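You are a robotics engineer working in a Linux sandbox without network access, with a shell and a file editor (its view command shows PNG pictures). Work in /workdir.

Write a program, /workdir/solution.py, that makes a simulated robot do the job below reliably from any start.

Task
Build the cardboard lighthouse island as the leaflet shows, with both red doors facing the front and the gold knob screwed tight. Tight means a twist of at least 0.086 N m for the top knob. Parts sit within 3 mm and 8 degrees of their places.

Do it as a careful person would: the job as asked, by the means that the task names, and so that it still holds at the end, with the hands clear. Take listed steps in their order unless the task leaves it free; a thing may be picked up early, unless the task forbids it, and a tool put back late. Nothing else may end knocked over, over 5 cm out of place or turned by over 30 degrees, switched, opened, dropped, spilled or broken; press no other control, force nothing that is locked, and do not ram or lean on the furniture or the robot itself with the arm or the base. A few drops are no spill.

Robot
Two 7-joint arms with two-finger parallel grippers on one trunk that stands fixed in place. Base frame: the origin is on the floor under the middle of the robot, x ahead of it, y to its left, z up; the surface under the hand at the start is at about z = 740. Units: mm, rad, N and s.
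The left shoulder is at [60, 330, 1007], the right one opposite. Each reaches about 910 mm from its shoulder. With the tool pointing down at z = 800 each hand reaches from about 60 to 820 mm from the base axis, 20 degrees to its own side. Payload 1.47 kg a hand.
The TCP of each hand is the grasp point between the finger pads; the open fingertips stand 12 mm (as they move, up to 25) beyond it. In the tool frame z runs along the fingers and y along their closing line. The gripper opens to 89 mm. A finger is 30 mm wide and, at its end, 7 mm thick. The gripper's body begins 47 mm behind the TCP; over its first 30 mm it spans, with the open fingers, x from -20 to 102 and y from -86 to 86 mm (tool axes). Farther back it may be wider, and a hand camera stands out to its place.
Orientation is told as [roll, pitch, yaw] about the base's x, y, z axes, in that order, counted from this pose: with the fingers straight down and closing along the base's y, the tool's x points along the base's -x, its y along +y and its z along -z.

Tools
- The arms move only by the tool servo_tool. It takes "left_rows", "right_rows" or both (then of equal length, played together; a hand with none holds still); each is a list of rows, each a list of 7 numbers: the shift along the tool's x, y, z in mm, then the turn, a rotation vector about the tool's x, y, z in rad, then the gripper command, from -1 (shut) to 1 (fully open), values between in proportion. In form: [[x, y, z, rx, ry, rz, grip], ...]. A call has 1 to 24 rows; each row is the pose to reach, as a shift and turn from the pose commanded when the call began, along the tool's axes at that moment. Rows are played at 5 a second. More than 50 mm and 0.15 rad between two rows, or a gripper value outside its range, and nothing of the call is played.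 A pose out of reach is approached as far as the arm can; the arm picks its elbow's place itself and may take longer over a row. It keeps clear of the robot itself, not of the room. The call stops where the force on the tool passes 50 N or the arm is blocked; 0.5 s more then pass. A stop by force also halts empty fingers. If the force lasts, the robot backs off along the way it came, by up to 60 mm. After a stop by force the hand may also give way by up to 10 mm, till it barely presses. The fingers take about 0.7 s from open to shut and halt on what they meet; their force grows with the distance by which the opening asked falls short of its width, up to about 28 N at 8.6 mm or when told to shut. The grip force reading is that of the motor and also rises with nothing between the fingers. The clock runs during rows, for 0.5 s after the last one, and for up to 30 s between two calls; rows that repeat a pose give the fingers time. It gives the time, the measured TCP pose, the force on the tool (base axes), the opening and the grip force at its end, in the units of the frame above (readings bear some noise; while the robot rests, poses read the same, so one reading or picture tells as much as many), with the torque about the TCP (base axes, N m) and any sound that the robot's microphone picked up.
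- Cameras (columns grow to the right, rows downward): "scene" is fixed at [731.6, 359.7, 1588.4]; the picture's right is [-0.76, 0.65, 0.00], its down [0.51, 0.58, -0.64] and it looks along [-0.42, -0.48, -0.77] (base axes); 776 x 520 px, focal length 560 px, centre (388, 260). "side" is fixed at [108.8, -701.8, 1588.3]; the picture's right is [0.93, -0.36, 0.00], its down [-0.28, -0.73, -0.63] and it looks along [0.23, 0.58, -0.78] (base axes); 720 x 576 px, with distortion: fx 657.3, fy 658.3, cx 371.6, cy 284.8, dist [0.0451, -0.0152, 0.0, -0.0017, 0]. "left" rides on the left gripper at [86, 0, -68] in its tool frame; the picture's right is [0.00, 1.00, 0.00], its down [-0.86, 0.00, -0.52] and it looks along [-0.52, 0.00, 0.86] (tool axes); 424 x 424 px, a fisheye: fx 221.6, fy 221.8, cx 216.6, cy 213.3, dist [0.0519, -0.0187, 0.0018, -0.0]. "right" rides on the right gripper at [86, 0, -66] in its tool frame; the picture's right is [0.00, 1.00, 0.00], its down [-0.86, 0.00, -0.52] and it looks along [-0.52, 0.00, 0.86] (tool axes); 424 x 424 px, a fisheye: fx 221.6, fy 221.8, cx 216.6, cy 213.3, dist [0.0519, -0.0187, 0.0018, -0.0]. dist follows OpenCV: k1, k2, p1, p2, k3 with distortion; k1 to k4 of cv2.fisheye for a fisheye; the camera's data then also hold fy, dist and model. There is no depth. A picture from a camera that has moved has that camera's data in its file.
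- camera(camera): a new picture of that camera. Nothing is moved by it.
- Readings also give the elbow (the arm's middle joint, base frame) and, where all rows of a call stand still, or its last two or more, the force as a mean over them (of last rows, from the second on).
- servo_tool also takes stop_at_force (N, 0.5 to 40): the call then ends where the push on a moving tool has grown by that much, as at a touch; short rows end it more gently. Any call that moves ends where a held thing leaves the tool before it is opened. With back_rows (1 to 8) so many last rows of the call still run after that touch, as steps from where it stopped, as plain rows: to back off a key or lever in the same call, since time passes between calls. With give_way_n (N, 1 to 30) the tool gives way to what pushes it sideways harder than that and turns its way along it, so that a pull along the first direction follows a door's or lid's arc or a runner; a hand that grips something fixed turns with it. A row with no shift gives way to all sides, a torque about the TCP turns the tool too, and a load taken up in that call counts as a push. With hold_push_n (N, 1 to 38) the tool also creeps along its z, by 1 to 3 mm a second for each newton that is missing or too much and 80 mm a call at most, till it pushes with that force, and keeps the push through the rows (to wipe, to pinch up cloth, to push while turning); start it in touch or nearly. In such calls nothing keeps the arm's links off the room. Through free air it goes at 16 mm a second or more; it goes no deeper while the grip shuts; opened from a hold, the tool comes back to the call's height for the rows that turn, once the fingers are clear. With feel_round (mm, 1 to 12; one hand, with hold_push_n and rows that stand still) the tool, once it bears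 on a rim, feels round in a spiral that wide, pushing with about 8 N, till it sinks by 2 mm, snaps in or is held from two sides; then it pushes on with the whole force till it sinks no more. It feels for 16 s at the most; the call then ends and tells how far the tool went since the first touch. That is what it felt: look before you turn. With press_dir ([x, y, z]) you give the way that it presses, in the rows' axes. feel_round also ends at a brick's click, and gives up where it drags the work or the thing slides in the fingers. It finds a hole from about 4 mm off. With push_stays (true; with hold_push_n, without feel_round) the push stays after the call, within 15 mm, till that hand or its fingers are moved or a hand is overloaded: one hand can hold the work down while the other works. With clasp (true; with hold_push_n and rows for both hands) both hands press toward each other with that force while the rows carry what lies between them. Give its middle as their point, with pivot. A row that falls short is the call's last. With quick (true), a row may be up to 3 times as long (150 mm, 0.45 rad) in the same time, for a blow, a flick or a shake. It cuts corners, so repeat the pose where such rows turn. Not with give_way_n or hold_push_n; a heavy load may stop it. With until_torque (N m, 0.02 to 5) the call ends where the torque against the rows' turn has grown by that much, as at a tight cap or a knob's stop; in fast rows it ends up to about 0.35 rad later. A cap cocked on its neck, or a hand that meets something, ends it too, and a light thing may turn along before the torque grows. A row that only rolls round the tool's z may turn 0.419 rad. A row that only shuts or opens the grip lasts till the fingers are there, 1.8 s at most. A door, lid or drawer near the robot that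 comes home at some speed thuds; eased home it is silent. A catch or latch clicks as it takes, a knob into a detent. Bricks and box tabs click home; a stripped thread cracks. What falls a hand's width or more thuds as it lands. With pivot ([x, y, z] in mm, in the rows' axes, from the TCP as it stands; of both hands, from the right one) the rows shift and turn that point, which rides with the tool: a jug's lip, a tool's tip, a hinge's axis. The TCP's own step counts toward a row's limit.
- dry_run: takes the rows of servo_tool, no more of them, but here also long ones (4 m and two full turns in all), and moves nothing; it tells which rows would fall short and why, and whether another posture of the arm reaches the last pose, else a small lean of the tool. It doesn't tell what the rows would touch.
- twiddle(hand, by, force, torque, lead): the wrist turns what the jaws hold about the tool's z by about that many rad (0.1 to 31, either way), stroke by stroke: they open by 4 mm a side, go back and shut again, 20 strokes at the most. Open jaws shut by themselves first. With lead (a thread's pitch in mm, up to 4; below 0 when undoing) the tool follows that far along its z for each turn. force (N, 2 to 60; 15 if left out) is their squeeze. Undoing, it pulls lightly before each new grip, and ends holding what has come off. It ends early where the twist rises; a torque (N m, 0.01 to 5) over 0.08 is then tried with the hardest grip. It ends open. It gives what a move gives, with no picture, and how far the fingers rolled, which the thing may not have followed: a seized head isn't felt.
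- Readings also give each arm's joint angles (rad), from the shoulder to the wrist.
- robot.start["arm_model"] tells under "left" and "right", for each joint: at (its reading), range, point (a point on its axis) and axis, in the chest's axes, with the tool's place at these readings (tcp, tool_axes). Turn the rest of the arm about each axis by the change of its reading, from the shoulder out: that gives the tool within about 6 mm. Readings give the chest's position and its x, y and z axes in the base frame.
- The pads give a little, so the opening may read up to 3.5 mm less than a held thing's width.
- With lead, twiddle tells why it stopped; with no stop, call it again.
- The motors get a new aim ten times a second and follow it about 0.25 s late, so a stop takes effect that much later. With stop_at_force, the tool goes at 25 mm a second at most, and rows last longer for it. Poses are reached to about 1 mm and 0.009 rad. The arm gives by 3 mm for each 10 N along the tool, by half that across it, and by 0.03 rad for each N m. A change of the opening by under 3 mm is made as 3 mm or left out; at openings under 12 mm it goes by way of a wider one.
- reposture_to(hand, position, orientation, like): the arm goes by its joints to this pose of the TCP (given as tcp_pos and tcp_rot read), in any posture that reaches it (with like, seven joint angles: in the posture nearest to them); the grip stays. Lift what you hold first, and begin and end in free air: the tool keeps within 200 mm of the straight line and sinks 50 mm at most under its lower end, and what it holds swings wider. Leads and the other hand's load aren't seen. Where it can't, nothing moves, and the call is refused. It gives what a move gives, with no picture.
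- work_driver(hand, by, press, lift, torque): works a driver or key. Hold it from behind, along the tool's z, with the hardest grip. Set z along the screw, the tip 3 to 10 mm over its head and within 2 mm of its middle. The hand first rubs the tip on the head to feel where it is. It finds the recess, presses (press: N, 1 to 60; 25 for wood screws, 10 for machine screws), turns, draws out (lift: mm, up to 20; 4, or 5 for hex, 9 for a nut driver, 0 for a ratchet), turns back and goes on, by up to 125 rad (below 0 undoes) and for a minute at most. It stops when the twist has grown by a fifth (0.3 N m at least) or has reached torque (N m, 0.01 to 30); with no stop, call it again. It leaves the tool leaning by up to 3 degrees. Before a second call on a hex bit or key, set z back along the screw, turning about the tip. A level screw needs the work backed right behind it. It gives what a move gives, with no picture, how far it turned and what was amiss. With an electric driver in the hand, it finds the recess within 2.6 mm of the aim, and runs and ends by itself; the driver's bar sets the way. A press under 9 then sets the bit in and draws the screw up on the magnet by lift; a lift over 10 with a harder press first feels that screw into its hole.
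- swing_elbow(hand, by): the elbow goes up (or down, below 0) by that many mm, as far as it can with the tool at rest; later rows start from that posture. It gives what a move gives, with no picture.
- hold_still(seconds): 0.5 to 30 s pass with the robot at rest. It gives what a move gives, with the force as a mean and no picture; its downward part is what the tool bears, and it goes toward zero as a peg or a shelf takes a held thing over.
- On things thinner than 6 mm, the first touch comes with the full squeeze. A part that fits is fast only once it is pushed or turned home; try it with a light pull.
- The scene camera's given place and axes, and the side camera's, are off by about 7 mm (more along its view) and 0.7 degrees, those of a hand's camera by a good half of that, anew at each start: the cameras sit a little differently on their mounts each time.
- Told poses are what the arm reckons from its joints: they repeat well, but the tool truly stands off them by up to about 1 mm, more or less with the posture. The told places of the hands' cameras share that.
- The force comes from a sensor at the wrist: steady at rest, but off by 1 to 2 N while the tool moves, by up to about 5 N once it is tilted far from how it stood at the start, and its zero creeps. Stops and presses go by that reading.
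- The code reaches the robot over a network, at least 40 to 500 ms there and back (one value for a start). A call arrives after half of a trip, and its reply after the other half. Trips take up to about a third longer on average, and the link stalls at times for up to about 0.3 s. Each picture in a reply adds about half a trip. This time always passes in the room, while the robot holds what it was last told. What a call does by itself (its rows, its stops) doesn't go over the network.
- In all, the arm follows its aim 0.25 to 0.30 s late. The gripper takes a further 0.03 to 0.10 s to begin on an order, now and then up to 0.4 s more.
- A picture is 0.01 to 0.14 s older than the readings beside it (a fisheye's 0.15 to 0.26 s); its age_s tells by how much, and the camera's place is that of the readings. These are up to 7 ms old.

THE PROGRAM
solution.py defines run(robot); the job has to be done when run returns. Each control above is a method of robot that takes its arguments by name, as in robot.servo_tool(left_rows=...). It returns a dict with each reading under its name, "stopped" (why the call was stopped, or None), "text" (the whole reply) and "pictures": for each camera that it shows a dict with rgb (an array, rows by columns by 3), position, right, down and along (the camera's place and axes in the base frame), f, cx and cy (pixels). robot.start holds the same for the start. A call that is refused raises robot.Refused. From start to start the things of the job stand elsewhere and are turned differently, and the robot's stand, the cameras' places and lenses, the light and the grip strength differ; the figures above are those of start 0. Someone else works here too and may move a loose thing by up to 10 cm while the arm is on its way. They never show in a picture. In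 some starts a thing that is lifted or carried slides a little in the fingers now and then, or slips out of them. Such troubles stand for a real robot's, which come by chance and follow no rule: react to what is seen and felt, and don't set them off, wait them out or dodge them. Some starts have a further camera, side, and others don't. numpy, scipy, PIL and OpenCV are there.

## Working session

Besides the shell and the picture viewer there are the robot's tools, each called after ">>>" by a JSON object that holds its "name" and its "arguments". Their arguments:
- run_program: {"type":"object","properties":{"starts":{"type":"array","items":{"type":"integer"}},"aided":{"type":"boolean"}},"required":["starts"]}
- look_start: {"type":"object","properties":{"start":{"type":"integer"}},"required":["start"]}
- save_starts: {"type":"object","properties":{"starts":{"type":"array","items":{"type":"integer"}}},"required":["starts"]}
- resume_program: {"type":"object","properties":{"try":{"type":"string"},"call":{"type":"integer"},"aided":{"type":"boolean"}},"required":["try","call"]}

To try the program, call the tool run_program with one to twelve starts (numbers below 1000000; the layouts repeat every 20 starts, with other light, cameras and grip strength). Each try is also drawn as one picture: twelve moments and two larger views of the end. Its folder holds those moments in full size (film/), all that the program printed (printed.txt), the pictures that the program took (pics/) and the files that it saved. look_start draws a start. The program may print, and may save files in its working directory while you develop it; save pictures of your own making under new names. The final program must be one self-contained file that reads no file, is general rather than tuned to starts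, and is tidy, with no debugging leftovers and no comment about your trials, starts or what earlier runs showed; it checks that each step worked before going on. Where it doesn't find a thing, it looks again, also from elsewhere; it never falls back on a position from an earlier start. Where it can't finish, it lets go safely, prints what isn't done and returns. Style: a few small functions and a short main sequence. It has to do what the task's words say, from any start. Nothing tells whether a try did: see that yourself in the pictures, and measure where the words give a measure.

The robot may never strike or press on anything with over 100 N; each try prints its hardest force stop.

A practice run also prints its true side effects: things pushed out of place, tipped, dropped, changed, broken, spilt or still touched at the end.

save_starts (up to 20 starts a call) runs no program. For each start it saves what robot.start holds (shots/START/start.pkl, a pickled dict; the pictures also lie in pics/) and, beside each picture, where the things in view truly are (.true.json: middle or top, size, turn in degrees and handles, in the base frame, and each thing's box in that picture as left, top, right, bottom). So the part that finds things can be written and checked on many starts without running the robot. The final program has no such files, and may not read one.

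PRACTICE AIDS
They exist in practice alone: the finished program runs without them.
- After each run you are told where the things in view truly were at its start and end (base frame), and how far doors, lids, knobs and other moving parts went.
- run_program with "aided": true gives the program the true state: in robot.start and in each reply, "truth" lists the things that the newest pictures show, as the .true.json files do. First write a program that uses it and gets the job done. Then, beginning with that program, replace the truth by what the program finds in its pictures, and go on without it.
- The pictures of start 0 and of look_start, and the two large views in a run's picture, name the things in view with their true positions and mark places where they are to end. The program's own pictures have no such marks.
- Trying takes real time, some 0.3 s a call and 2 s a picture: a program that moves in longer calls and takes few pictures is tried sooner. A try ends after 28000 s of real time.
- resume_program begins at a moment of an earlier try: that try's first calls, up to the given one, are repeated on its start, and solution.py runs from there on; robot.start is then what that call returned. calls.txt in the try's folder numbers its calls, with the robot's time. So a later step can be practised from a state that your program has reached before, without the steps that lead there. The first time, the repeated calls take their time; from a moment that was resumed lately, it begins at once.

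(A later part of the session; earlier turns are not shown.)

View /workdir/v/a.png

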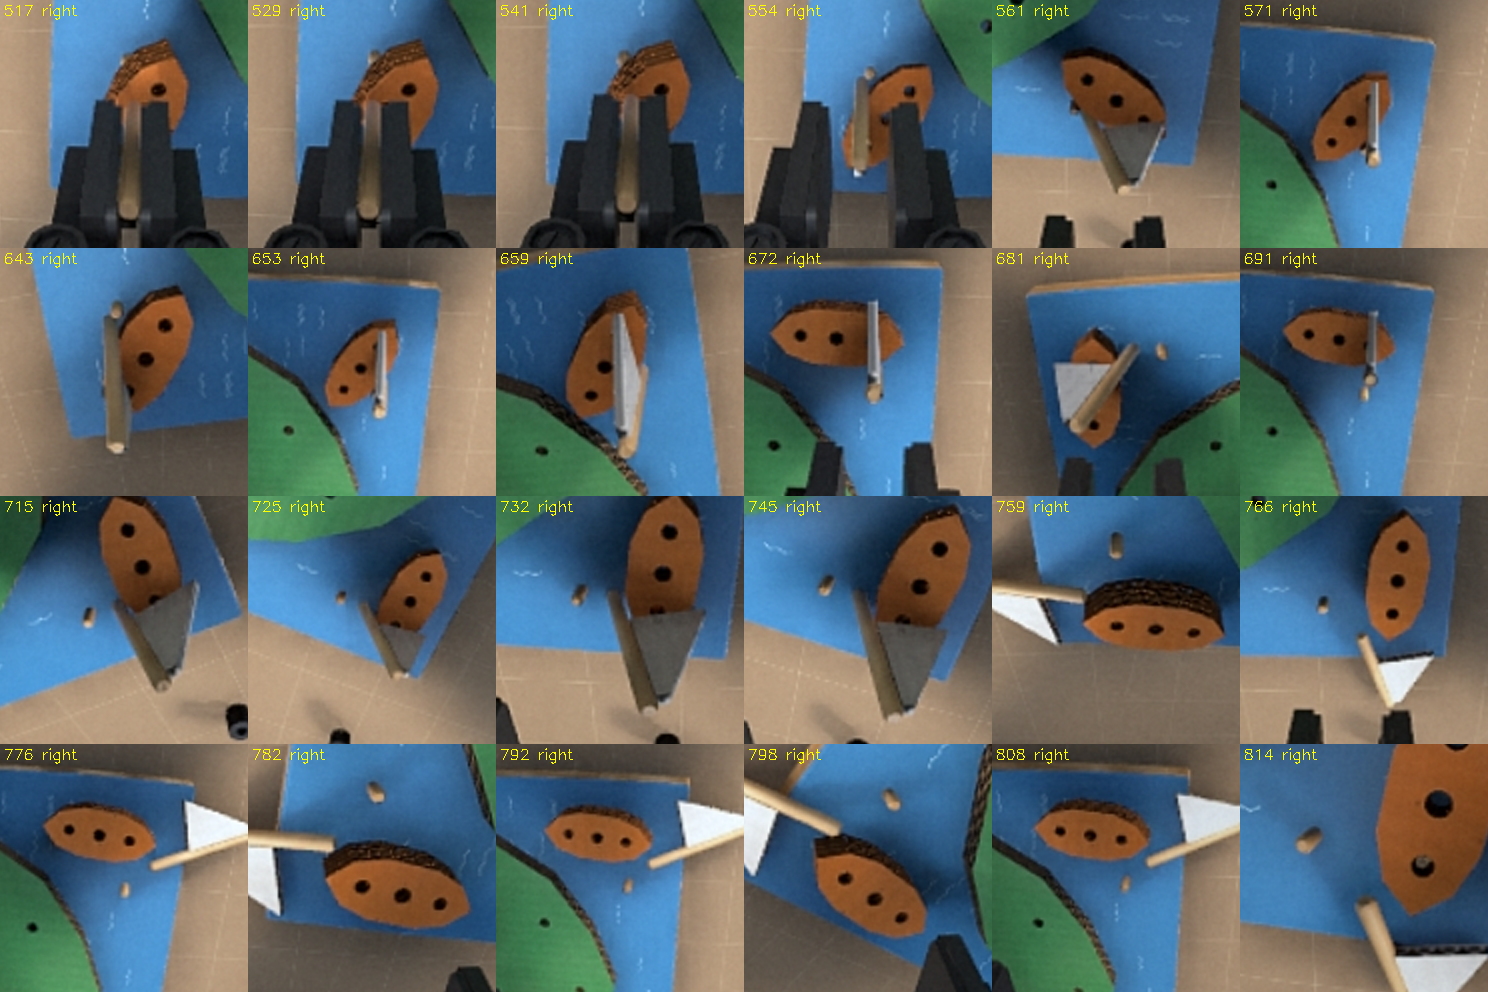

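```bash
cd /workdir/dev; export OMP_NUM_THREADS=1; timeout 200 python3 t37.py src 7 foot drum gall 'tower roof' knob buoy boat cottage pot; timeout 370 python3 t37.py a 7 foot drum gall 'tower roof' knob buoy boat cottage pot
```

```text
boat               ......X ......o ......X ......X ....... ......o ......X
buoy               ......X ......X ..oo... ......X ......X ......o ......X
chimney pot        ....XXX .....XX ......X .o..XXX .....XX ....XXX .X....X
cottage            ......X ......X ......X ......X .X....X ......X ......X
cottage roof       .....XX .o....X .o....X ....... .o...Xo ......X ......X
gallery disc       ......R ......R ......X ......X ......X ......X ......X
gold knob          .X....o ....... .Xo.... ......X .X..... ......X ......o
lantern drum       ......X ....... ......X ....... ......X ....... ......X
large white drum   .......
middle white drum  ....... ....... ....... ....... ....... ....... ......X
small red drum     .X....X ......X ....... ....... ....... ....... .......
tower foot         ......R ......X ......X ....... ......X .X....X .......
tower roof         .R...RR .R....R ......o ......R ......R ......X ......R
{'.': 506, 'o': 14, 'X': 64, 'R': 11} 71 s
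boat               ....... ....... ....... ....... ....... ....... ......X
buoy               ......X ......X ..oo... ....... .X.o..X .o..... .X....X
chimney pot        .X..XXX .X..X.X ......X .X..XXX .X...XX .R..XXX .X....X
cottage            ...o..X ....... ..oXX.X ...o..X ......X .o.o..X .X....o
cottage roof       .X..... .X.XX.X ...XX.X ......o ....X.X .X..X.X .XXXX.X
gallery disc       ....... ....... ....... ....... ......X .o....o ......X
gold knob          .X....X ..XX... .oXo... .XXX... .o..... ....... .X....X
lantern drum       ....... ....... ......X ....... ....... ....... .......
large white drum   .......
middle white drum  ....... ....... ....... ....... ....... ....... .......
small red drum     .X....X ......X ....... ....... ....... ....... .......
tower foot         ....... .o..... ....... ....... ....... .X....X .......
tower roof         ......R ......R ....... ......X ....... ....... ......X
{'.': 502, 'o': 17, 'X': 73, 'R': 3} 230 s
```

```bash
cd /workdir/dev; wc -l src/*.py; cat src/70_table.py
```

```text
  175 src/10_geo.py
  137 src/20_kit.py
  228 src/30_view.py
  176 src/40_find.py
  247 src/50_hand.py
  153 src/60_plan.py
  226 src/70_table.py
  448 src/80_job.py
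 1790 total


# ---------------------------------------------------------------- what is on the table

ALOFT = 300
COLUMN = Shape([disc(150, 700, 1100)])
SEARCHES = (12, sorted({part.colour for part in PARTS.values()}), 0.45), (38, ['fir'], 0.45), (38, ['cream'], 0.15)


def retried(action, tries):
    for number in range(tries - 1):
        try:
            return action(number)
        except Trouble as trouble:
            print(f'Trying again: {trouble}.')
    return action(tries - 1)


class Table:
    """What is known of the base, the built and the loose parts, and the ways of the hands among them.

    site is the board's pose at the beginning; the base may slide away from it, the things round it stay."""

    def __init__(self, robot):
        self.hands = [Hand(robot, 'left'), Hand(robot, 'right')]
        self.steps, self.model = leaflet_steps(), BASE
        self.site, self.board, self.loose = None, None, []

    @property
    def screens(self):
        return [(self.model, self.board), (HOLDER, self.site), (LEAFLET, self.site)]

    def floor(self, points, wider=0):
        """The height of the table, mat, holder, sea or island under the points."""
        levels = [(solid, self.site) for solid in MAT.solids + HOLDER.solids]
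        levels += [(solid, self.board) for solid in BASE.solids[:2]]
        return np.max([solid.top(pose, points, wider) for solid, pose in levels], 0).clip(self.site[2, 3] + TABLE)

    def room(self, without=None):
        loose = [(thing.part, thing.pose) for thing in self.loose if thing is not without]
        columns = [(COLUMN, frame(hand.shoulder * (1, 1, 0))) for hand in self.hands]
        return Room(self.site, [(MAT, self.site)] + self.screens + loose + columns)

    def free_spot(self, room, hand):
        """The place on the mat with most room round it, on a hand's side."""
        places = apply(self.site, grid((-125, 60), (-300, 301), 0, 25).reshape(-1, 3))
        return min(places, key=lambda place: room.crowding(place) + 0.003 * norm(place - hand.rest[:3, 3]))

    def other(self, hand):
        return self.hands[hand is self.hands[0]]

    def nearer_hand(self, point):
        return min(self.hands, key=lambda hand: norm(hand.shoulder - point))

    def way(self, hand, goal):
        """Poses that take a hand and its load over all that is in the way to a goal."""
        room, points, poses = self.room(), hand.points, [hand.pose] + hand.path(hand.pose, goal, 35)
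        floor = self.site[2, 3] + 40
        heights = [pose[2, 3] + max(room.rise(hand, pose, points)[-1] + 10, floor - apply(pose, points)[:, 2].min(), 0)
                   for pose in poses]
        heights = ndimage.maximum_filter1d(heights, 3)
        heights = np.minimum(np.maximum.accumulate(heights), np.maximum.accumulate(heights[::-1])[::-1])
        return [hand.within_reach(up(z - pose[2, 3]) @ pose) for pose, z in zip(poses, heights)] + [goal]

    def aloft(self, hand, tool):
        """The pose, raised till the hand and its load are well above everything."""
        return hand.within_reach(up(max(self.site[2, 3] + ALOFT - apply(tool, hand.points)[:, 2].min(), 0)) @ tool)

    def reach(self, hand, goal):
        """Takes a hand to a goal: low for a load or a short way, else high up and by the joints."""
        start = hand.pose
        if hand.load or norm((goal - start)[:3, 3]) < 120 and not hand.twisted:
            if hand.go(*self.way(hand, goal)) or hand.reply['stopped']:
                return hand.arrive(goal)
            print('      short', hand.name, hand.joints)  #LOG
            hand.go(*self.way(hand, start))
        hand.move(*self.way(hand, self.aloft(hand, hand.pose)))
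        hand.reposture(self.aloft(hand, goal))
        if not hand.is_at(goal):
            hand.move(*self.way(hand, goal))

    def park(self, hand):
        if not hand.is_at(hand.rest):
            self.reach(hand, hand.rest)

    def travel(self, hand, goal):
        self.park(self.other(hand))
        hand.goal = goal
        self.reach(hand, goal)

    def look_from(self, hand, tool):
        self.travel(hand, hand.within_reach(tool))
        return hand.look()

    def peek(self, hand, point, yaw, height=60):
        """Looks down at a point from as near as is clear, with the camera on the side that the yaw gives."""
        wound = np.clip(hand.wound(tool_at(point, yaw)), 30 * DEG, 330 * DEG)
        tool = hand.within_reach(hand.upright_at(point + (0, 0, height), wound))
        rise = self.room().rise(hand, tool, hand_points(round(hand.asked)))[-1]
        return self.look_from(hand, up(max(rise + 15, 0)) @ tool)

    def see_board(self, view, near, screens=()):
        """The board's pose as this view shows it, exact near a given point; follows the base if it has slid."""
        for doubt, reaches in (1, (4, 3, 2, 1.5, 1.5)), (6, (16, 12, 8, 6, 4, 3, 2, 1.5, 1.5)):
            sigma = [1.5 * doubt, 1.5 * doubt, 1, 0.003, 0.003, 0.006 * doubt]
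            board, support = fit_pose([view], self.model, self.board, sigma, reaches, screens, frame(near))
            shift = apply(board @ inv(self.board), near) - near
            print(f'      board {support.mean():.2f} n {len(support)}', shift, turn_of(board @ inv(self.board)) * 1000)  #LOG
            if support.mean() > 0.5:
                turn = spin(yaw_of(board @ inv(self.board)))
                self.board = frame(near + shift * (1, 1, 0)) @ turn @ frame(-near) @ self.board
                return up(shift[2]) @ self.board
        raise BaseMoved('the base is no longer where it was')

    def find_base(self):
        """Looks for the base from high up."""
        for x, y in itertools.product((400, 520), (-100, 100, -300, 300)):
            hand = self.nearer_hand(np.array([x, y, 1000]))
            self.other(hand).reposture(self.other(hand).rest)
            hand.reposture(hand.within_reach(hand.upright_at((x, y, 1090), np.pi / 4)))
            view = hand.look()
            board = spot_base(view)
            if board is not None:
                return fit_pose([view], self.model, board, [8, 8, 0, 0, 0, 0.03], (8, 6, 4, 3, 2))[0]
        raise Trouble('the base is nowhere to be seen')

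    def clashes(self, thing, others):
        """Whether a thing would be where one of the others is, or within the model, the holder or the leaflet."""
        points = apply(thing.pose, np.vstack([thing.part.body, thing.part.middle]))
        depths = [solid.depth(apply(inv(pose), points)).max() for shape, pose in self.screens for solid in shape.solids]
        return max(depths) > 3.5 or any(other.covers(thing.middle, 3) for other in others)

    def lacking(self, things):
        """The names of the parts that are still to be set and not among the things."""
        wanted = collections.Counter(step.name for step in self.steps)
        return list(wanted - collections.Counter(thing.name for thing in things))

    def fits_in(self, views, xs, ys, seen, elsewhere):
        """Fits of the parts that aren't seen to the patches of their colours within an area of the site."""
        built = [(PARTS[step.name], self.board @ step.place) for step in leaflet_steps()[:-len(self.steps)]]
        backdrops, lost = [(CLUTTER, self.site)] + built, self.lacking(seen + elsewhere)
        for height, colours, quorum in SEARCHES:
            missing = [name for name in self.lacking(seen) if PARTS[name].height >= height]
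            colours = [colour for colour in colours if any(PARTS[name].colour == colour for name in missing)]
            plane = apply(self.site, grid(xs, ys, 0, 3))
            plane[..., 2] = self.floor(plane) + height
            for colour, spot in spots(views, self.screens, backdrops, self.site[2, 3] + TABLE, plane, colours, quorum):
                if not any(thing.covers(spot) for thing in seen + elsewhere):
                    names = [name for name in missing if PARTS[name].colour == colour]
                    yield from identify(views, self.screens, self.floor, spot, names, lost)

    def notice(self, views, xs, ys):
        """Brings the loose parts up to date within an area of the site."""
        xs, ys, screens = np.clip(xs, -212, 280), np.clip(ys, -500, 500), self.screens
        seen, elsewhere, fits = [], [], []
        for thing in self.loose:
            x, y, _ = apply(inv(self.site), thing.middle)
            near = best_views(views, apply(thing.pose, thing.part.body), screens)
            if near and xs[0] < x < xs[1] and ys[0] < y < ys[1]:
                height, tilt = (1.5, 0.06) if thing.tilted else (0.5, 0.02) if thing.part.stem else (0.02, 0.002)
                again = refit(thing, near, screens, [2, 2, height, tilt, tilt, 0.05], (4, 3, 2, 1.5), least_colour=0.3)
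                print(f'      again {thing.name} {thing.match:.2f}>{again.match:.2f}', again.middle - thing.middle)  #LOG
                (seen if again.match > max(0.7 * thing.match, FAIR_MATCH) else fits).append(again)
            else:
                elsewhere.append(thing)
        lost = self.lacking(seen + elsewhere)
        fits += self.fits_in(views, xs, ys, seen, elsewhere)
        for thing in sorted(fits, key=lambda thing: -thing.evidence * (1 + (thing.name in lost))):
            likely = thing.match > (LEAST_MATCH if thing.name in lost else SURE_MATCH)
            if likely and thing.name in self.lacking(seen) and not self.clashes(thing, seen + elsewhere):
                seen.append(thing)
                if thing.part.door:
                    showing = [view for view in views if colour_match([view], thing.part, thing.pose) > 0.3]
                    turned = door_pose(thing, showing, screens)
                    thing.pose = thing.pose if turned is None else turned
                print(f'      new {thing.name} {thing.match:.2f}', thing.middle, round(tilt_of(thing.pose) / DEG))  #LOG
        self.loose = seen + elsewhere

    def forget(self, thing):
        self.loose = [other for other in self.loose if other is not thing]

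    def begin(self):
        """Finds the board, fits the cameras' mounts to it and lists the loose parts."""
        start = [View(hand.robot.start['pictures'][hand.name], hand.pose, hand.mount, OPEN) for hand in self.hands]
        boards = [pose for pose in map(spot_base, start) if pose is not None]
        for hand in self.hands:
            hand.go(hand.within_reach(up(max(1080 - hand.pose[2, 3], 0)) @ hand.pose))
            hand.reposture(hand.rest)
        self.site = self.board = boards[0] if boards else self.find_base()
        surveys = [retried(functools.partial(self.survey, hand), 3) for hand in self.hands[::-1]]
        board = np.mean([board for board, _ in surveys], 0)
        self.site = self.board = frame(board[:3, 3], (0, 0, yaw_of(board)))
        for board, views in surveys:
            for view in views:
                view.camera = self.site @ inv(board) @ view.camera
        self.notice(surveys[0][1] + surveys[1][1], (-300, 300), (-500, 500))

    def survey(self, hand, attempt):
        if attempt:
            self.park(hand)
            self.site = self.board = self.find_base()
        return hand.calibrate(hand.viewpoints(self.board, attempt), self.travel)

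    def look_around(self, point):
        hand = self.nearer_hand(point)
        views = [self.peek(hand, point, hand.yaw_for(point, wound * DEG), 170) for wound in (70, 180, 290)]
        self.notice(views, *np.add.outer(apply(inv(self.site), point)[:2], (-170, 170)))

    def find(self, name, attempt):
        """A loose part, of two alike the fallen one first; the hands look over the table if there is none."""
        for hand in self.hands if all(thing.name != name for thing in self.loose) else ():
            hand.asked = OPEN
            views = [self.look_from(hand, tool) for tool in hand.viewpoints(self.board, attempt + 1)]
            self.notice(views, (-300, 300), sorted((-130 * hand.side, 500 * hand.side)))
        known = [thing for thing in self.loose if thing.name == name]
        if not known:
            raise Trouble(f'the {name} is nowhere to be seen')
        return max(known, key=lambda thing: thing.match * (1.5 if thing.tilted else 1))

    def confirm(self, thing, views):
        """The thing as close views show it; if it is gone, the surroundings are searched."""
        self.notice(views, *np.add.outer(apply(inv(self.site), thing.middle)[:2], (-90, 90)))
        for other in self.loose:
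            if other.name == thing.name and norm(other.middle - thing.middle) < 8:
                return other
        raise Moved(f'the {thing.name} is no longer where it was', thing.middle)
```

```bash
cd /workdir/dev; cat src/80_job.py
```

```text
# ---------------------------------------------------------------- taking parts


def face_door(table, thing):
    """The thing as seen from near, its frame turned to its door, and whether that door was seen."""
    hand = table.nearer_hand(thing.middle)
    for more in 0, np.pi, np.pi / 2, -np.pi / 2:
        view = table.peek(hand, thing.middle, yaw_of(thing.pose) + more)
        thing = table.confirm(thing, [view])
        others = [(other.part, other.pose) for other in table.loose if other is not thing]
        turned = door_pose(thing, [view], table.screens + others)
        if turned is not None:
            thing.pose = turned
            return thing, True
    return thing, False


def plan_taking_over(table, room, giver, held, width):
    """The other hand's plan to set the next part, with a grasp that it can get while the giver holds the part so."""
    taker, step = table.other(giver), table.steps[0]
    meeting = functools.partial(plan_meeting, giver, taker, step.name, held, width)
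    return Plan(taker, room, step, seat=table.board @ step.place, suits=meeting)


def plan_standing(table, room, hand, held, width):
    """The poses (one or none) of a hand that stands the next part, held so, on a free spot of the mat."""
    tools = frame(table.free_spot(room, hand)) @ [spin(yaw * DEG) @ held for yaw in range(0, 360, 15)]
    tool = best_pose(hand, room, tools, width, 3, 60)[1]
    return [] if tool is None or PARTS[table.steps[0].name].stem else [tool]


def choose_plan(table, step, thing, oriented=True):
    """The best plan to take a thing, and what has to follow before it can be set: nothing, set_down or hand_over.

    A thing whose door hasn't been seen isn't oriented; it can only be set down where the door shows."""
    room, seat = table.room(without=thing), table.board @ step.place
    for seat, test, sequel in [(seat, None, None), (None, plan_standing, set_down),
                               (None, plan_taking_over, hand_over), (None, None, set_down)]:
        plans = [Plan(hand, room, step, thing.pose, seat, test and functools.partial(test, table, room, hand))
                 for hand in table.hands if oriented or sequel is set_down]
        if any(plans):
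            return min(filter(None, plans), key=lambda plan: plan.cost - (plan.hand.goal is not None)
                       + 0.006 * norm(plan.hand.shoulder - thing.middle)), sequel
    return None, None


def plan_drag(table, thing):
    """The hand, the pose of its shut fingertips on top of a thing, and the shift toward open ground; or None."""
    def hindrance(shift):
        blocked = sum((room.over(points + share * shift)[:, 0] > points[:, 2] + 2).mean() for share in (0.3, 0.6, 1))
        return 300 * blocked + room.crowding(top + shift)

    room, points = table.room(without=thing), apply(thing.pose, thing.part.points)
    top = np.append(thing.middle[:2], max(solid.top(thing.pose, thing.middle, 2) for solid in thing.part.solids))
    leans = np.vstack([ring(angle * DEG, 0, count=count) for angle, count in ((0, 3), (12, 8), (25, 12), (40, 12))])
    tools = [frame(top, lean) @ spin(yaw * DEG) @ DOWN @ up(-fingertip(0)) for lean in leans for yaw in range(0, 360, 20)]
    for shift in sorted(ring(35, 0, count=16), key=hindrance)[:4]:
        for hand in table.nearer_hand(top), table.other(table.nearer_hand(top)):
            clear = [tool for tool in tools if room.rise(hand, frame(shift) @ tool, hand_points(0))[0] < 2]
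            tool = best_pose(hand, room, np.reshape(clear, (-1, 4, 4)), 0, 2, 40)[1]
            if tool is not None:
                return hand, tool, shift
    return None


def drag(table, thing):
    """Draws a thing that can't be grasped a little way, by pressing lightly on its top."""
    plan = plan_drag(table, thing)
    if not plan:
        table.forget(thing)
        raise Trouble(f'no hand reaches the {thing.name}')
    hand, tool, shift = plan
    print('   drag', hand.name, tool[:3, 3], shift, split_lean(tool)[1] / DEG)  #LOG
    hand.asked = 0
    table.travel(hand, up(25) @ tool)
    hand.go(up(-5) @ tool, step=2, stop_at_force=1.5)
    hand.go(frame(shift) @ hand.pose, step=3, hold_push_n=4, press_dir=(-hand.pose[2, :3]).tolist())
    hand.rise(40)
    table.forget(thing)
    raise Moved(f'the {thing.name} had to be drawn into the open', thing.middle + shift)


def loosen(hand, bare_weight):
    """Stands the load upright in its hole and draws it halfway out, making sure that the holder doesn't come along."""
    pose = hand.pose @ hand.load.pose
    hole, from_hole = apply(pose, (0, 0, 8)), spin(yaw_of(pose)) @ up(-8) @ inv(hand.load.pose)
    for lean in np.vstack([np.zeros(3), ring(2 * DEG, 0, count=4)]):
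        tool = frame(hole, lean) @ from_hole
        hand.move(tool, up(9) @ tool, step=2)
        if hand.weigh() < bare_weight + 0.4:
            print('      weight', round(-hand.reply[hand.name + '_ft_force'][2] - bare_weight, 2))  #LOG
            return
        print('      HEAVY', round(-hand.reply[hand.name + '_ft_force'][2] - bare_weight, 2))  #LOG
        hand.go(tool, step=2, stop_at_force=3)
    hand.let_go()
    raise Moved('the holder comes along', hole)


def grip(table, plan, thing, lift=24):
    """Closes the fingers on a thing and lifts it a little."""
    hand, closing = plan.hand, plan.take[:3, 1]
    outward = unit((0, 0, 1) - closing[2] * closing)
    clearance = max(apply(thing.pose, thing.part.corners)[:, 2].max() + 33 - plan.take[2, 3], 15)
    hand.asked = plan.width + GAP
    table.travel(hand, frame(outward * clearance) @ plan.take)
    if not hand.go(plan.take, step=8, stop_at_force=5) and not hand.is_at(plan.take):
        raise Trouble(f'the fingers met something beside the {thing.name}')
    in_hole = thing.part.stem and tilt_of(thing.pose) < 10 * DEG
    bare_weight = hand.weigh() if in_hole else 0
    if not hand.close_on(plan.width):
        raise Trouble(f'the fingers did not close on the {thing.name}')
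    hand.load = Thing(thing.name, inv(hand.pose) @ plan.take @ inv(plan.grasp))
    hand.load.pose[1, 3] = inv(plan.grasp)[1, 3]
    table.forget(thing)
    if in_hole:
        loosen(hand, bare_weight)
    hand.move(frame(outward * lift) @ hand.pose, step=8)
    hand.check_load()


def see_load(hand):
    """Looks at what the hand holds and follows it if it has slid in the fingers; returns the view.

    A picture tells little about the distance, so the load is hardly moved along the line of sight."""
    def fitted(across, pitch, sigma, reaches):
        pivot = view.tool @ facing @ frame((across, 0, 0), (0, pitch, 0))
        pose, support = fit_pose([view], load.part, pivot @ inv(facing) @ load.pose, sigma, reaches, (), pivot)
        moved = inv(view.tool) @ pose @ inv(load.pose)
        doubt = 0.004 * norm(apply(moved, load.middle) - load.middle) + 0.3 * norm(turn_of(moved))
        return support.mean() - doubt, moved

    view, load = hand.look(), hand.load
    hand.check_load()
    sight = load.middle - hand.mount[:3, 3]
    facing = frame(load.middle, (0, np.arctan2(sight[0], sight[2]), 0))
    fits = [fitted(0, 0, [1, 1, 0.03, 0.005, 0.01, 0.005], (4, 3, 2, 1.5, 1.5))]
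    for across, pitch in itertools.product((-8, -4, 0, 4, 8), (-0.2, 0, 0.2)) if fits[0][0] < 0.65 else ():
        merit, moved = fitted(across, pitch, [2, 1, 0.2, 0.01, 0.06, 0.01], (6, 4, 3, 2, 1.5))
        fits.append((merit - 0.06, moved))
    merit, moved = max(fits, key=lambda found: found[0])
    print(f'      held {fits[0][0]:.2f}/{merit:.2f}', np.r_[apply(moved, load.middle) - load.middle, turn_of(moved) / DEG].round(1), hand.opening)  #LOG
    if merit < LEAST_MATCH:
        raise Trouble(f'the {load.name} lies wrongly in the fingers')
    load.pose = moved @ load.pose
    return view


def hand_over(table, giver):
    """Passes a part to the other hand, which takes it so that it can set it."""
    taker, name, held = table.other(giver), giver.load.name, inv(giver.load.pose)
    plan = plan_taking_over(table, table.room(), giver, held, giver.width)
    if not plan:
        raise Trouble(f'the {name} cannot be passed to the {taker.name} hand')
    offer, take = plan_meeting(giver, taker, name, held, giver.width, plan.grasp, plan.width)
    grasp = inv(offer @ giver.load.pose) @ take
    table.travel(giver, offer)
    see_load(giver)
    offered = Thing(name, giver.pose @ giver.load.pose)
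    taker.asked = plan.width + GAP + 6
    taker.move(offered.pose @ grasp @ up(-60))
    views, sigma = [taker.look()], np.array([4, 4, 4, 0.02, 0.02, 0.02])
    offered = refit(fit_silhouette(offered, views, sigma), views, [(Shape(fingers(round(giver.width))), giver.pose)], sigma / 4, (3, 2, 1.5))
    print(f'      offered {offered.match:.2f}', offered.middle - apply(giver.pose, giver.load.middle), [round(norm(split_lean(t)[1]) / DEG) for t in (offer, taker.pose)], round(giver.wound(offer) / DEG), round(taker.wound(taker.pose) / DEG))  #LOG
    taken = taker.go(offered.pose @ grasp, step=8, stop_at_force=4) and taker.close_on(plan.width)
    if taken:
        taker.load = Thing(name, inv(grasp))
    leaving = giver if taken else taker
    leaving.let_go()
    leaving.move(leaving.pose @ up(-70), step=15)
    table.park(leaving)
    if not taken:
        raise Trouble(f'the {name} could not be passed on')


def look_closely(table, step, thing):
    """The thing as the hand that is to take it sees it, from where it will come and, if it is slim, from the side."""
    plan, _ = choose_plan(table, step, thing)
    hand = plan.hand if plan else table.nearer_hand(thing.middle)
    yaws = [split_lean(plan.take)[0] if plan else 0]
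    if thing.part.stem or thing.tilted:
        yaws.insert(0, yaws[0] + np.pi / 2 * hand.side * np.sign(np.pi - hand.wound(tool_at(thing.middle, yaws[0]))))
    hand.asked = min(plan.width + GAP, OPEN) if plan and not thing.part.stem else OPEN
    return table.confirm(thing, [table.peek(hand, thing.middle, yaw) for yaw in yaws])


def take(table, step, attempt):
    """Finds a step's part and gets it into a hand that can set it."""
    thing = table.find(step.name, attempt)
    thing, oriented = face_door(table, thing) if thing.part.door else (look_closely(table, step, thing), True)
    plan, sequel = choose_plan(table, step, thing, oriented)
    if not plan:
        return drag(table, thing)
    hand = plan.hand  #LOG
    print(f'   plan {sequel and sequel.__name__} {hand.name} cost {plan.cost:.1f} match {thing.match:.2f} lean', round(norm(split_lean(plan.take)[1]) / DEG), 'wound', round(hand.wound(plan.take) / DEG), inv(plan.grasp)[:3, 3].round(), thing.middle.round(1), 'tilt', round(tilt_of(thing.pose) / DEG))  #LOG
    grip(table, plan, thing)
    if sequel:
        sequel(table, plan.hand)
    if sequel is set_down:
        raise Trouble(f'the {step.name} had to be moved to a freer spot')


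# ---------------------------------------------------------------- setting parts

NEAR_MISSES = np.vstack([np.zeros((2, 3)), ring(1.1, 0, count=5), ring(2.3, 0, count=8)])


def aim(table, step, hand, place, stuck=False):
    """Looks at the load and the base; returns the tool's pose with the load at a place on the board.

    A load that is stuck lies where the line of sight to it meets the peg's axis, or else the peg's top."""
    view, load = see_load(hand), hand.load
    pose = view.tool @ load.pose
    board = table.see_board(view, apply(table.board @ place, (0, 0, step.meets)), [(load.part, pose)])
    if stuck:
        miss, sight = (board @ place - pose)[:3, 3], (pose - view.camera)[:3, 3] / (pose - view.camera)[2, 3]
        rise = miss[:2] @ sight[:2] / (sight[:2] @ sight[:2] + 0.1)
        rise = rise if rise - miss[2] < step.caught else miss[2] + step.meets
        print(f'      stuck at {-miss[2]:.1f} > {rise - miss[2]:.1f} meets {step.meets:.1f}', (sight * rise - miss)[:2])  #LOG
        load.pose = inv(view.tool) @ frame(sight * np.clip(rise, -7, 7)) @ pose
    seated = board @ place @ inv(load.pose)
    hand.mount = up(0.4 * (board - table.board)[2, 3]) @ hand.mount
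    return seated


def line_up(table, step, hand):
    """Carries the load over its place; returns that place on the board and the tool's pose for it."""
    may_rise, headroom = seat_limits(step)
    for _ in range(3):
        tools = alike(step.name, table.board @ step.place) @ inv(hand.load.pose)
        tool = best_pose(hand, table.room(), tools, hand.width, may_rise + 3, headroom - 12)[1]
        if tool is None:
            raise Trouble(f'the {step.name} cannot be set as it is held')
        place = inv(table.board) @ tool @ hand.load.pose
        table.travel(hand, up(step.stroke + 20) @ tool)
        seated = aim(table, step, hand, place)
        if norm((seated - tool)[:3, 3]) < 5 and norm(turn_of(seated @ inv(tool))) < 4 * DEG:
            return place, seated
    raise Trouble(f'the {step.name} keeps sliding in the fingers')


def lower(step, hand, seated, lowest, force):
    """Lowers the load, slowly where it meets its peg or hole, till it is down or stuck."""
    for _ in range(4):
        heights = [(hand.pose - seated)[2, 3]]
        while heights[-1] > lowest:
            heights.append(max(heights[-1] - (1.2 if -4 < heights[-1] - step.meets < 10 else 4), lowest))
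        if hand.go(*[up(z) @ seated for z in heights], stop_at_force=force - 1):
            break
        touched = hand.pose[2, 3]
        hand.press_down(force)
        if hand.pose[2, 3] > touched - 1.2:
            break
    print(f'      push left {(hand.pose - seated)[2, 3]:.1f} lowest {lowest:.1f} meets {step.meets:.1f}', (hand.pose - seated)[:2, 3], hand.reply[hand.name + '_ft_force'])  #LOG
    hand.check_load()


def push_on(table, step, hand):
    """Sets the load as far down as the hand has room, trying round about if it catches, and lets go."""
    place, seated = line_up(table, step, hand)
    points = hand_points(round(hand.width), round(hand.width + GAP))
    lowest = max(min(table.room().rise(hand, seated, points)[0], seat_limits(step)[0] + 2), step.rests - 1)
    hand.move(up(step.stroke + 8) @ seated, step=8)
    for number, miss in enumerate(NEAR_MISSES):
        on, force = (hand.pose - seated)[2, 3] < step.caught, min(4 + number / 2, 7)
        lower(step, hand, seated if on else frame(miss) @ seated, lowest, force)
        if (hand.pose - seated)[2, 3] > lowest + 2.5:
            seated = aim(table, step, hand, place, stuck=True)
        if (hand.pose - seated)[2, 3] < max(lowest + 3.2, step.caught if on else 0):
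            hand.let_go()
            return hand.rise(50)
        if (hand.pose - seated)[2, 3] > step.caught:
            hand.go(up(force + 1) @ hand.pose)
    raise Trouble(f"the {step.name} doesn't go on")


def see_seat(table, step, view):
    """A step's place as a view shows it, and the part as it is seen there."""
    seat, part = table.board @ step.place, PARTS[step.name]
    seat = table.see_board(view, seat[:3, 3], [(part, seat)]) @ step.place
    tilt = 0.05 if part.stem else 0.02
    seen = refit(Thing(step.name, seat @ up(step.rests / 2)), [view], table.screens,
                 [0.7, 0.7, 3, tilt, tilt, 0.05], (6, 4, 3, 2, 1.5), seat)
    print(f'      seated {seen.match:.2f}', (inv(seat) @ seen.pose)[:3, 3], turn_of(inv(seat) @ seen.pose) / DEG)  #LOG
    return seat, seen


def is_seated(table, step, hand, yaws):
    """Whether the part sits at its place, as seen from where the hand is (None) or with one of the yaws."""
    for yaw in yaws:
        top = apply(table.board @ step.place, (0, 0, PARTS[step.name].height))
        seat, seen = see_seat(table, step, hand.look() if yaw is None else table.peek(hand, top, yaw))
        if seen.match > (0.22 if step.name == 'fir tree' else 0.45) and norm((seen.pose - seat)[:3, 3]) < 4.5 + step.rests:
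            return True
    return False


def mind_door(table, step):
    """Looks at a seated part's door from the front, and turns the part on its rod till the door faces that way."""
    hand = table.nearer_hand(apply(table.board, step.place[:3, 3]))
    for distance in 85, 80, 90, 70, 100:
        hand.asked = OPEN
        view = table.peek(hand, apply(table.board @ step.place, (-distance, 0, 0)), yaw_of(table.board))
        seat, seen = see_seat(table, step, view)
        turned = door_pose(seen, [view], table.screens)
        if turned is None:
            continue
        askew = yaw_of(inv(seat) @ turned)
        print(f'      door {askew / DEG:.1f}')  #LOG
        if abs(askew) < 4 * DEG or seen.part.turns != ROUND:
            return
        thing = Thing(step.name, seat @ spin(askew))
        plans = [Plan(each, table.room(), step, thing.pose, seat) for each in table.hands]
        plan = min(plans, key=lambda plan: plan.cost)
        if not plan:
            break
        print(f'   plan {plan.hand.name} cost {plan.cost:.1f} lean', round(norm(split_lean(plan.take)[1]) / DEG), 'wound', round(plan.hand.wound(plan.take) / DEG), inv(plan.grasp)[:3, 3].round())  #LOG
        grip(table, plan, thing, lift=1.5)
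        plan.hand.go(up(1.5) @ seat @ inv(plan.hand.load.pose))
        plan.hand.let_go()
        plan.hand.rise(50)
    raise Trouble(f"the {step.name}'s door doesn't face the front")


def tighten(table, step):
    """Screws the knob down with the fingers, centring them anew every two turns."""
    hand, rolled = table.nearer_hand(apply(table.board, step.place[:3, 3])), 0
    hand.width, hand.asked = 24.5, 24.5 + GAP
    view = table.peek(hand, apply(table.board @ step.place, (0, 0, 15)), hand.yaw_for(table.board[:3, 3], np.pi))
    for _ in range(7):
        seat = table.see_board(view, apply(table.board, step.place[:3, 3])) @ step.place
        hand.go(tool_at(apply(seat, (0, 0, 34)), split_lean(hand.pose)[0]), step=8, stop_at_force=6)
        hand.order('twiddle', hand=hand.name, by=12, torque=0.13, lead=1)
        stopped, rolled = hand.reply['stopped'], rolled + hand.reply['fingers rolled']
        hand.let_go()
        view = hand.look()
        seen = refit(Thing(step.name, seat @ up(2)), [view], [], [0.7, 0.7, 3, 0.01, 0.01, 0], (6, 4, 3, 2, 1.5))
        gap = (seen.pose - seat)[2, 3]
        print(f'      twiddle {rolled:.1f} gap {gap:.1f} match {seen.match:.2f}', stopped, (hand.pose - seat)[:3, 3])  #LOG
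        if stopped and 'torque asked' in stopped and (gap < 3 or rolled > 30):
            return hand.rise(50)
        if stopped:
            raise Trouble(f'the knob stopped early ({stopped})')
    raise Trouble("the knob doesn't get tight")


# ---------------------------------------------------------------- the job


def set_down(table, hand):
    """Stands or else lays the load on a free spot of the mat."""
    room, load = table.room(), hand.load
    lying = hand.upright_at(table.free_spot(room, hand) + (0, 0, 40), np.pi / 2)
    tool = [*plan_standing(table, room, hand, inv(load.pose), hand.width), lying][0]
    table.travel(hand, up(40) @ tool)
    hand.go(up(-20) @ tool, step=2, stop_at_force=3)
    table.loose.append(Thing(load.name, hand.pose @ load.pose, 0.5))
    hand.let_go()
    hand.rise(50)


def clear_hands(table, keep_load):
    """Gets the hands free and out of the way."""
    for hand in table.hands:
        if hand.load and not hand.holds:
            hand.load = None
        if hand.holds and not hand.load:
            hand.set_fingers(hand.opening + GAP)
        table.park(hand)
    for hand in table.hands:
        if hand.load and not keep_load:
            set_down(table, hand)
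            table.park(hand)


def recover(table, trouble, attempt):
    for hand in table.hands:
        hand.shunned += [hand.goal] if hand.goal is not None else []
        hand.goal = None
        if hand.load:
            hand.go(hand.within_reach(up(30) @ hand.pose), step=8)
    clear_hands(table, keep_load=attempt % 2 == 1)
    if isinstance(trouble, BaseMoved):
        table.board = table.find_base()
    if isinstance(trouble, Moved):
        table.look_around(np.append(trouble.point[:2], table.floor(trouble.point)))


def set_part(table, step, attempt):
    """Gets a step's part to its place, going on from however the last attempt ended."""
    if not any(hand.load for hand in table.hands):
        hand = table.nearer_hand(apply(table.board, step.place[:3, 3]))
        if attempt and is_seated(table, step, hand, [attempt - 1]):
            return
        take(table, step, attempt)
    hand = next(hand for hand in table.hands if hand.load)
    push_on(table, step, hand)
    yaw = split_lean(hand.pose)[0]
    if not is_seated(table, step, hand, [None, 0, yaw + np.pi / 2, yaw - np.pi / 2]):
        raise Moved(f'the {step.name} is not at its place', apply(table.board, step.place[:3, 3]))


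def build(table, step):
    """Does one step of the leaflet, trying again as long as that makes sense."""
    print('==', step.name, table.hands[0].robot.n, round(max(h.reply['time_s'] for h in table.hands)))  #LOG
    last = None
    for hand in table.hands:
        hand.goal, hand.shunned = None, []
    for attempt in range(12):
        try:
            if attempt:
                recover(table, last, attempt)
            set_part(table, step, attempt)
            if PARTS[step.name].door:
                mind_door(table, step)
            if step.name == 'gold knob':
                tighten(table, step)
            table.model = table.model.joined(PARTS[step.name], step.place)
            return
        except Trouble as trouble:
            print(f'Trouble with the {step.name}: {trouble}.')
            last = trouble
    raise last


def run(robot):
    table = Table(robot)
    try:
        table.begin()
    except Trouble as trouble:
        return print(f'Nothing is built: {trouble}.')
    finish(table)


def finish(table):
    try:
        while table.steps:
            save_state(table, len(table.steps))  #LOG
            build(table, table.steps[0])
            table.steps.pop(0)
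        print('The lighthouse island is built.')
    except Trouble:
        print('Stopping. Not done:', ', '.join(step.name for step in table.steps))
    try:
        clear_hands(table, keep_load=False)
    except Trouble as trouble:
        print(f'The hands are not clear: {trouble}.')
```

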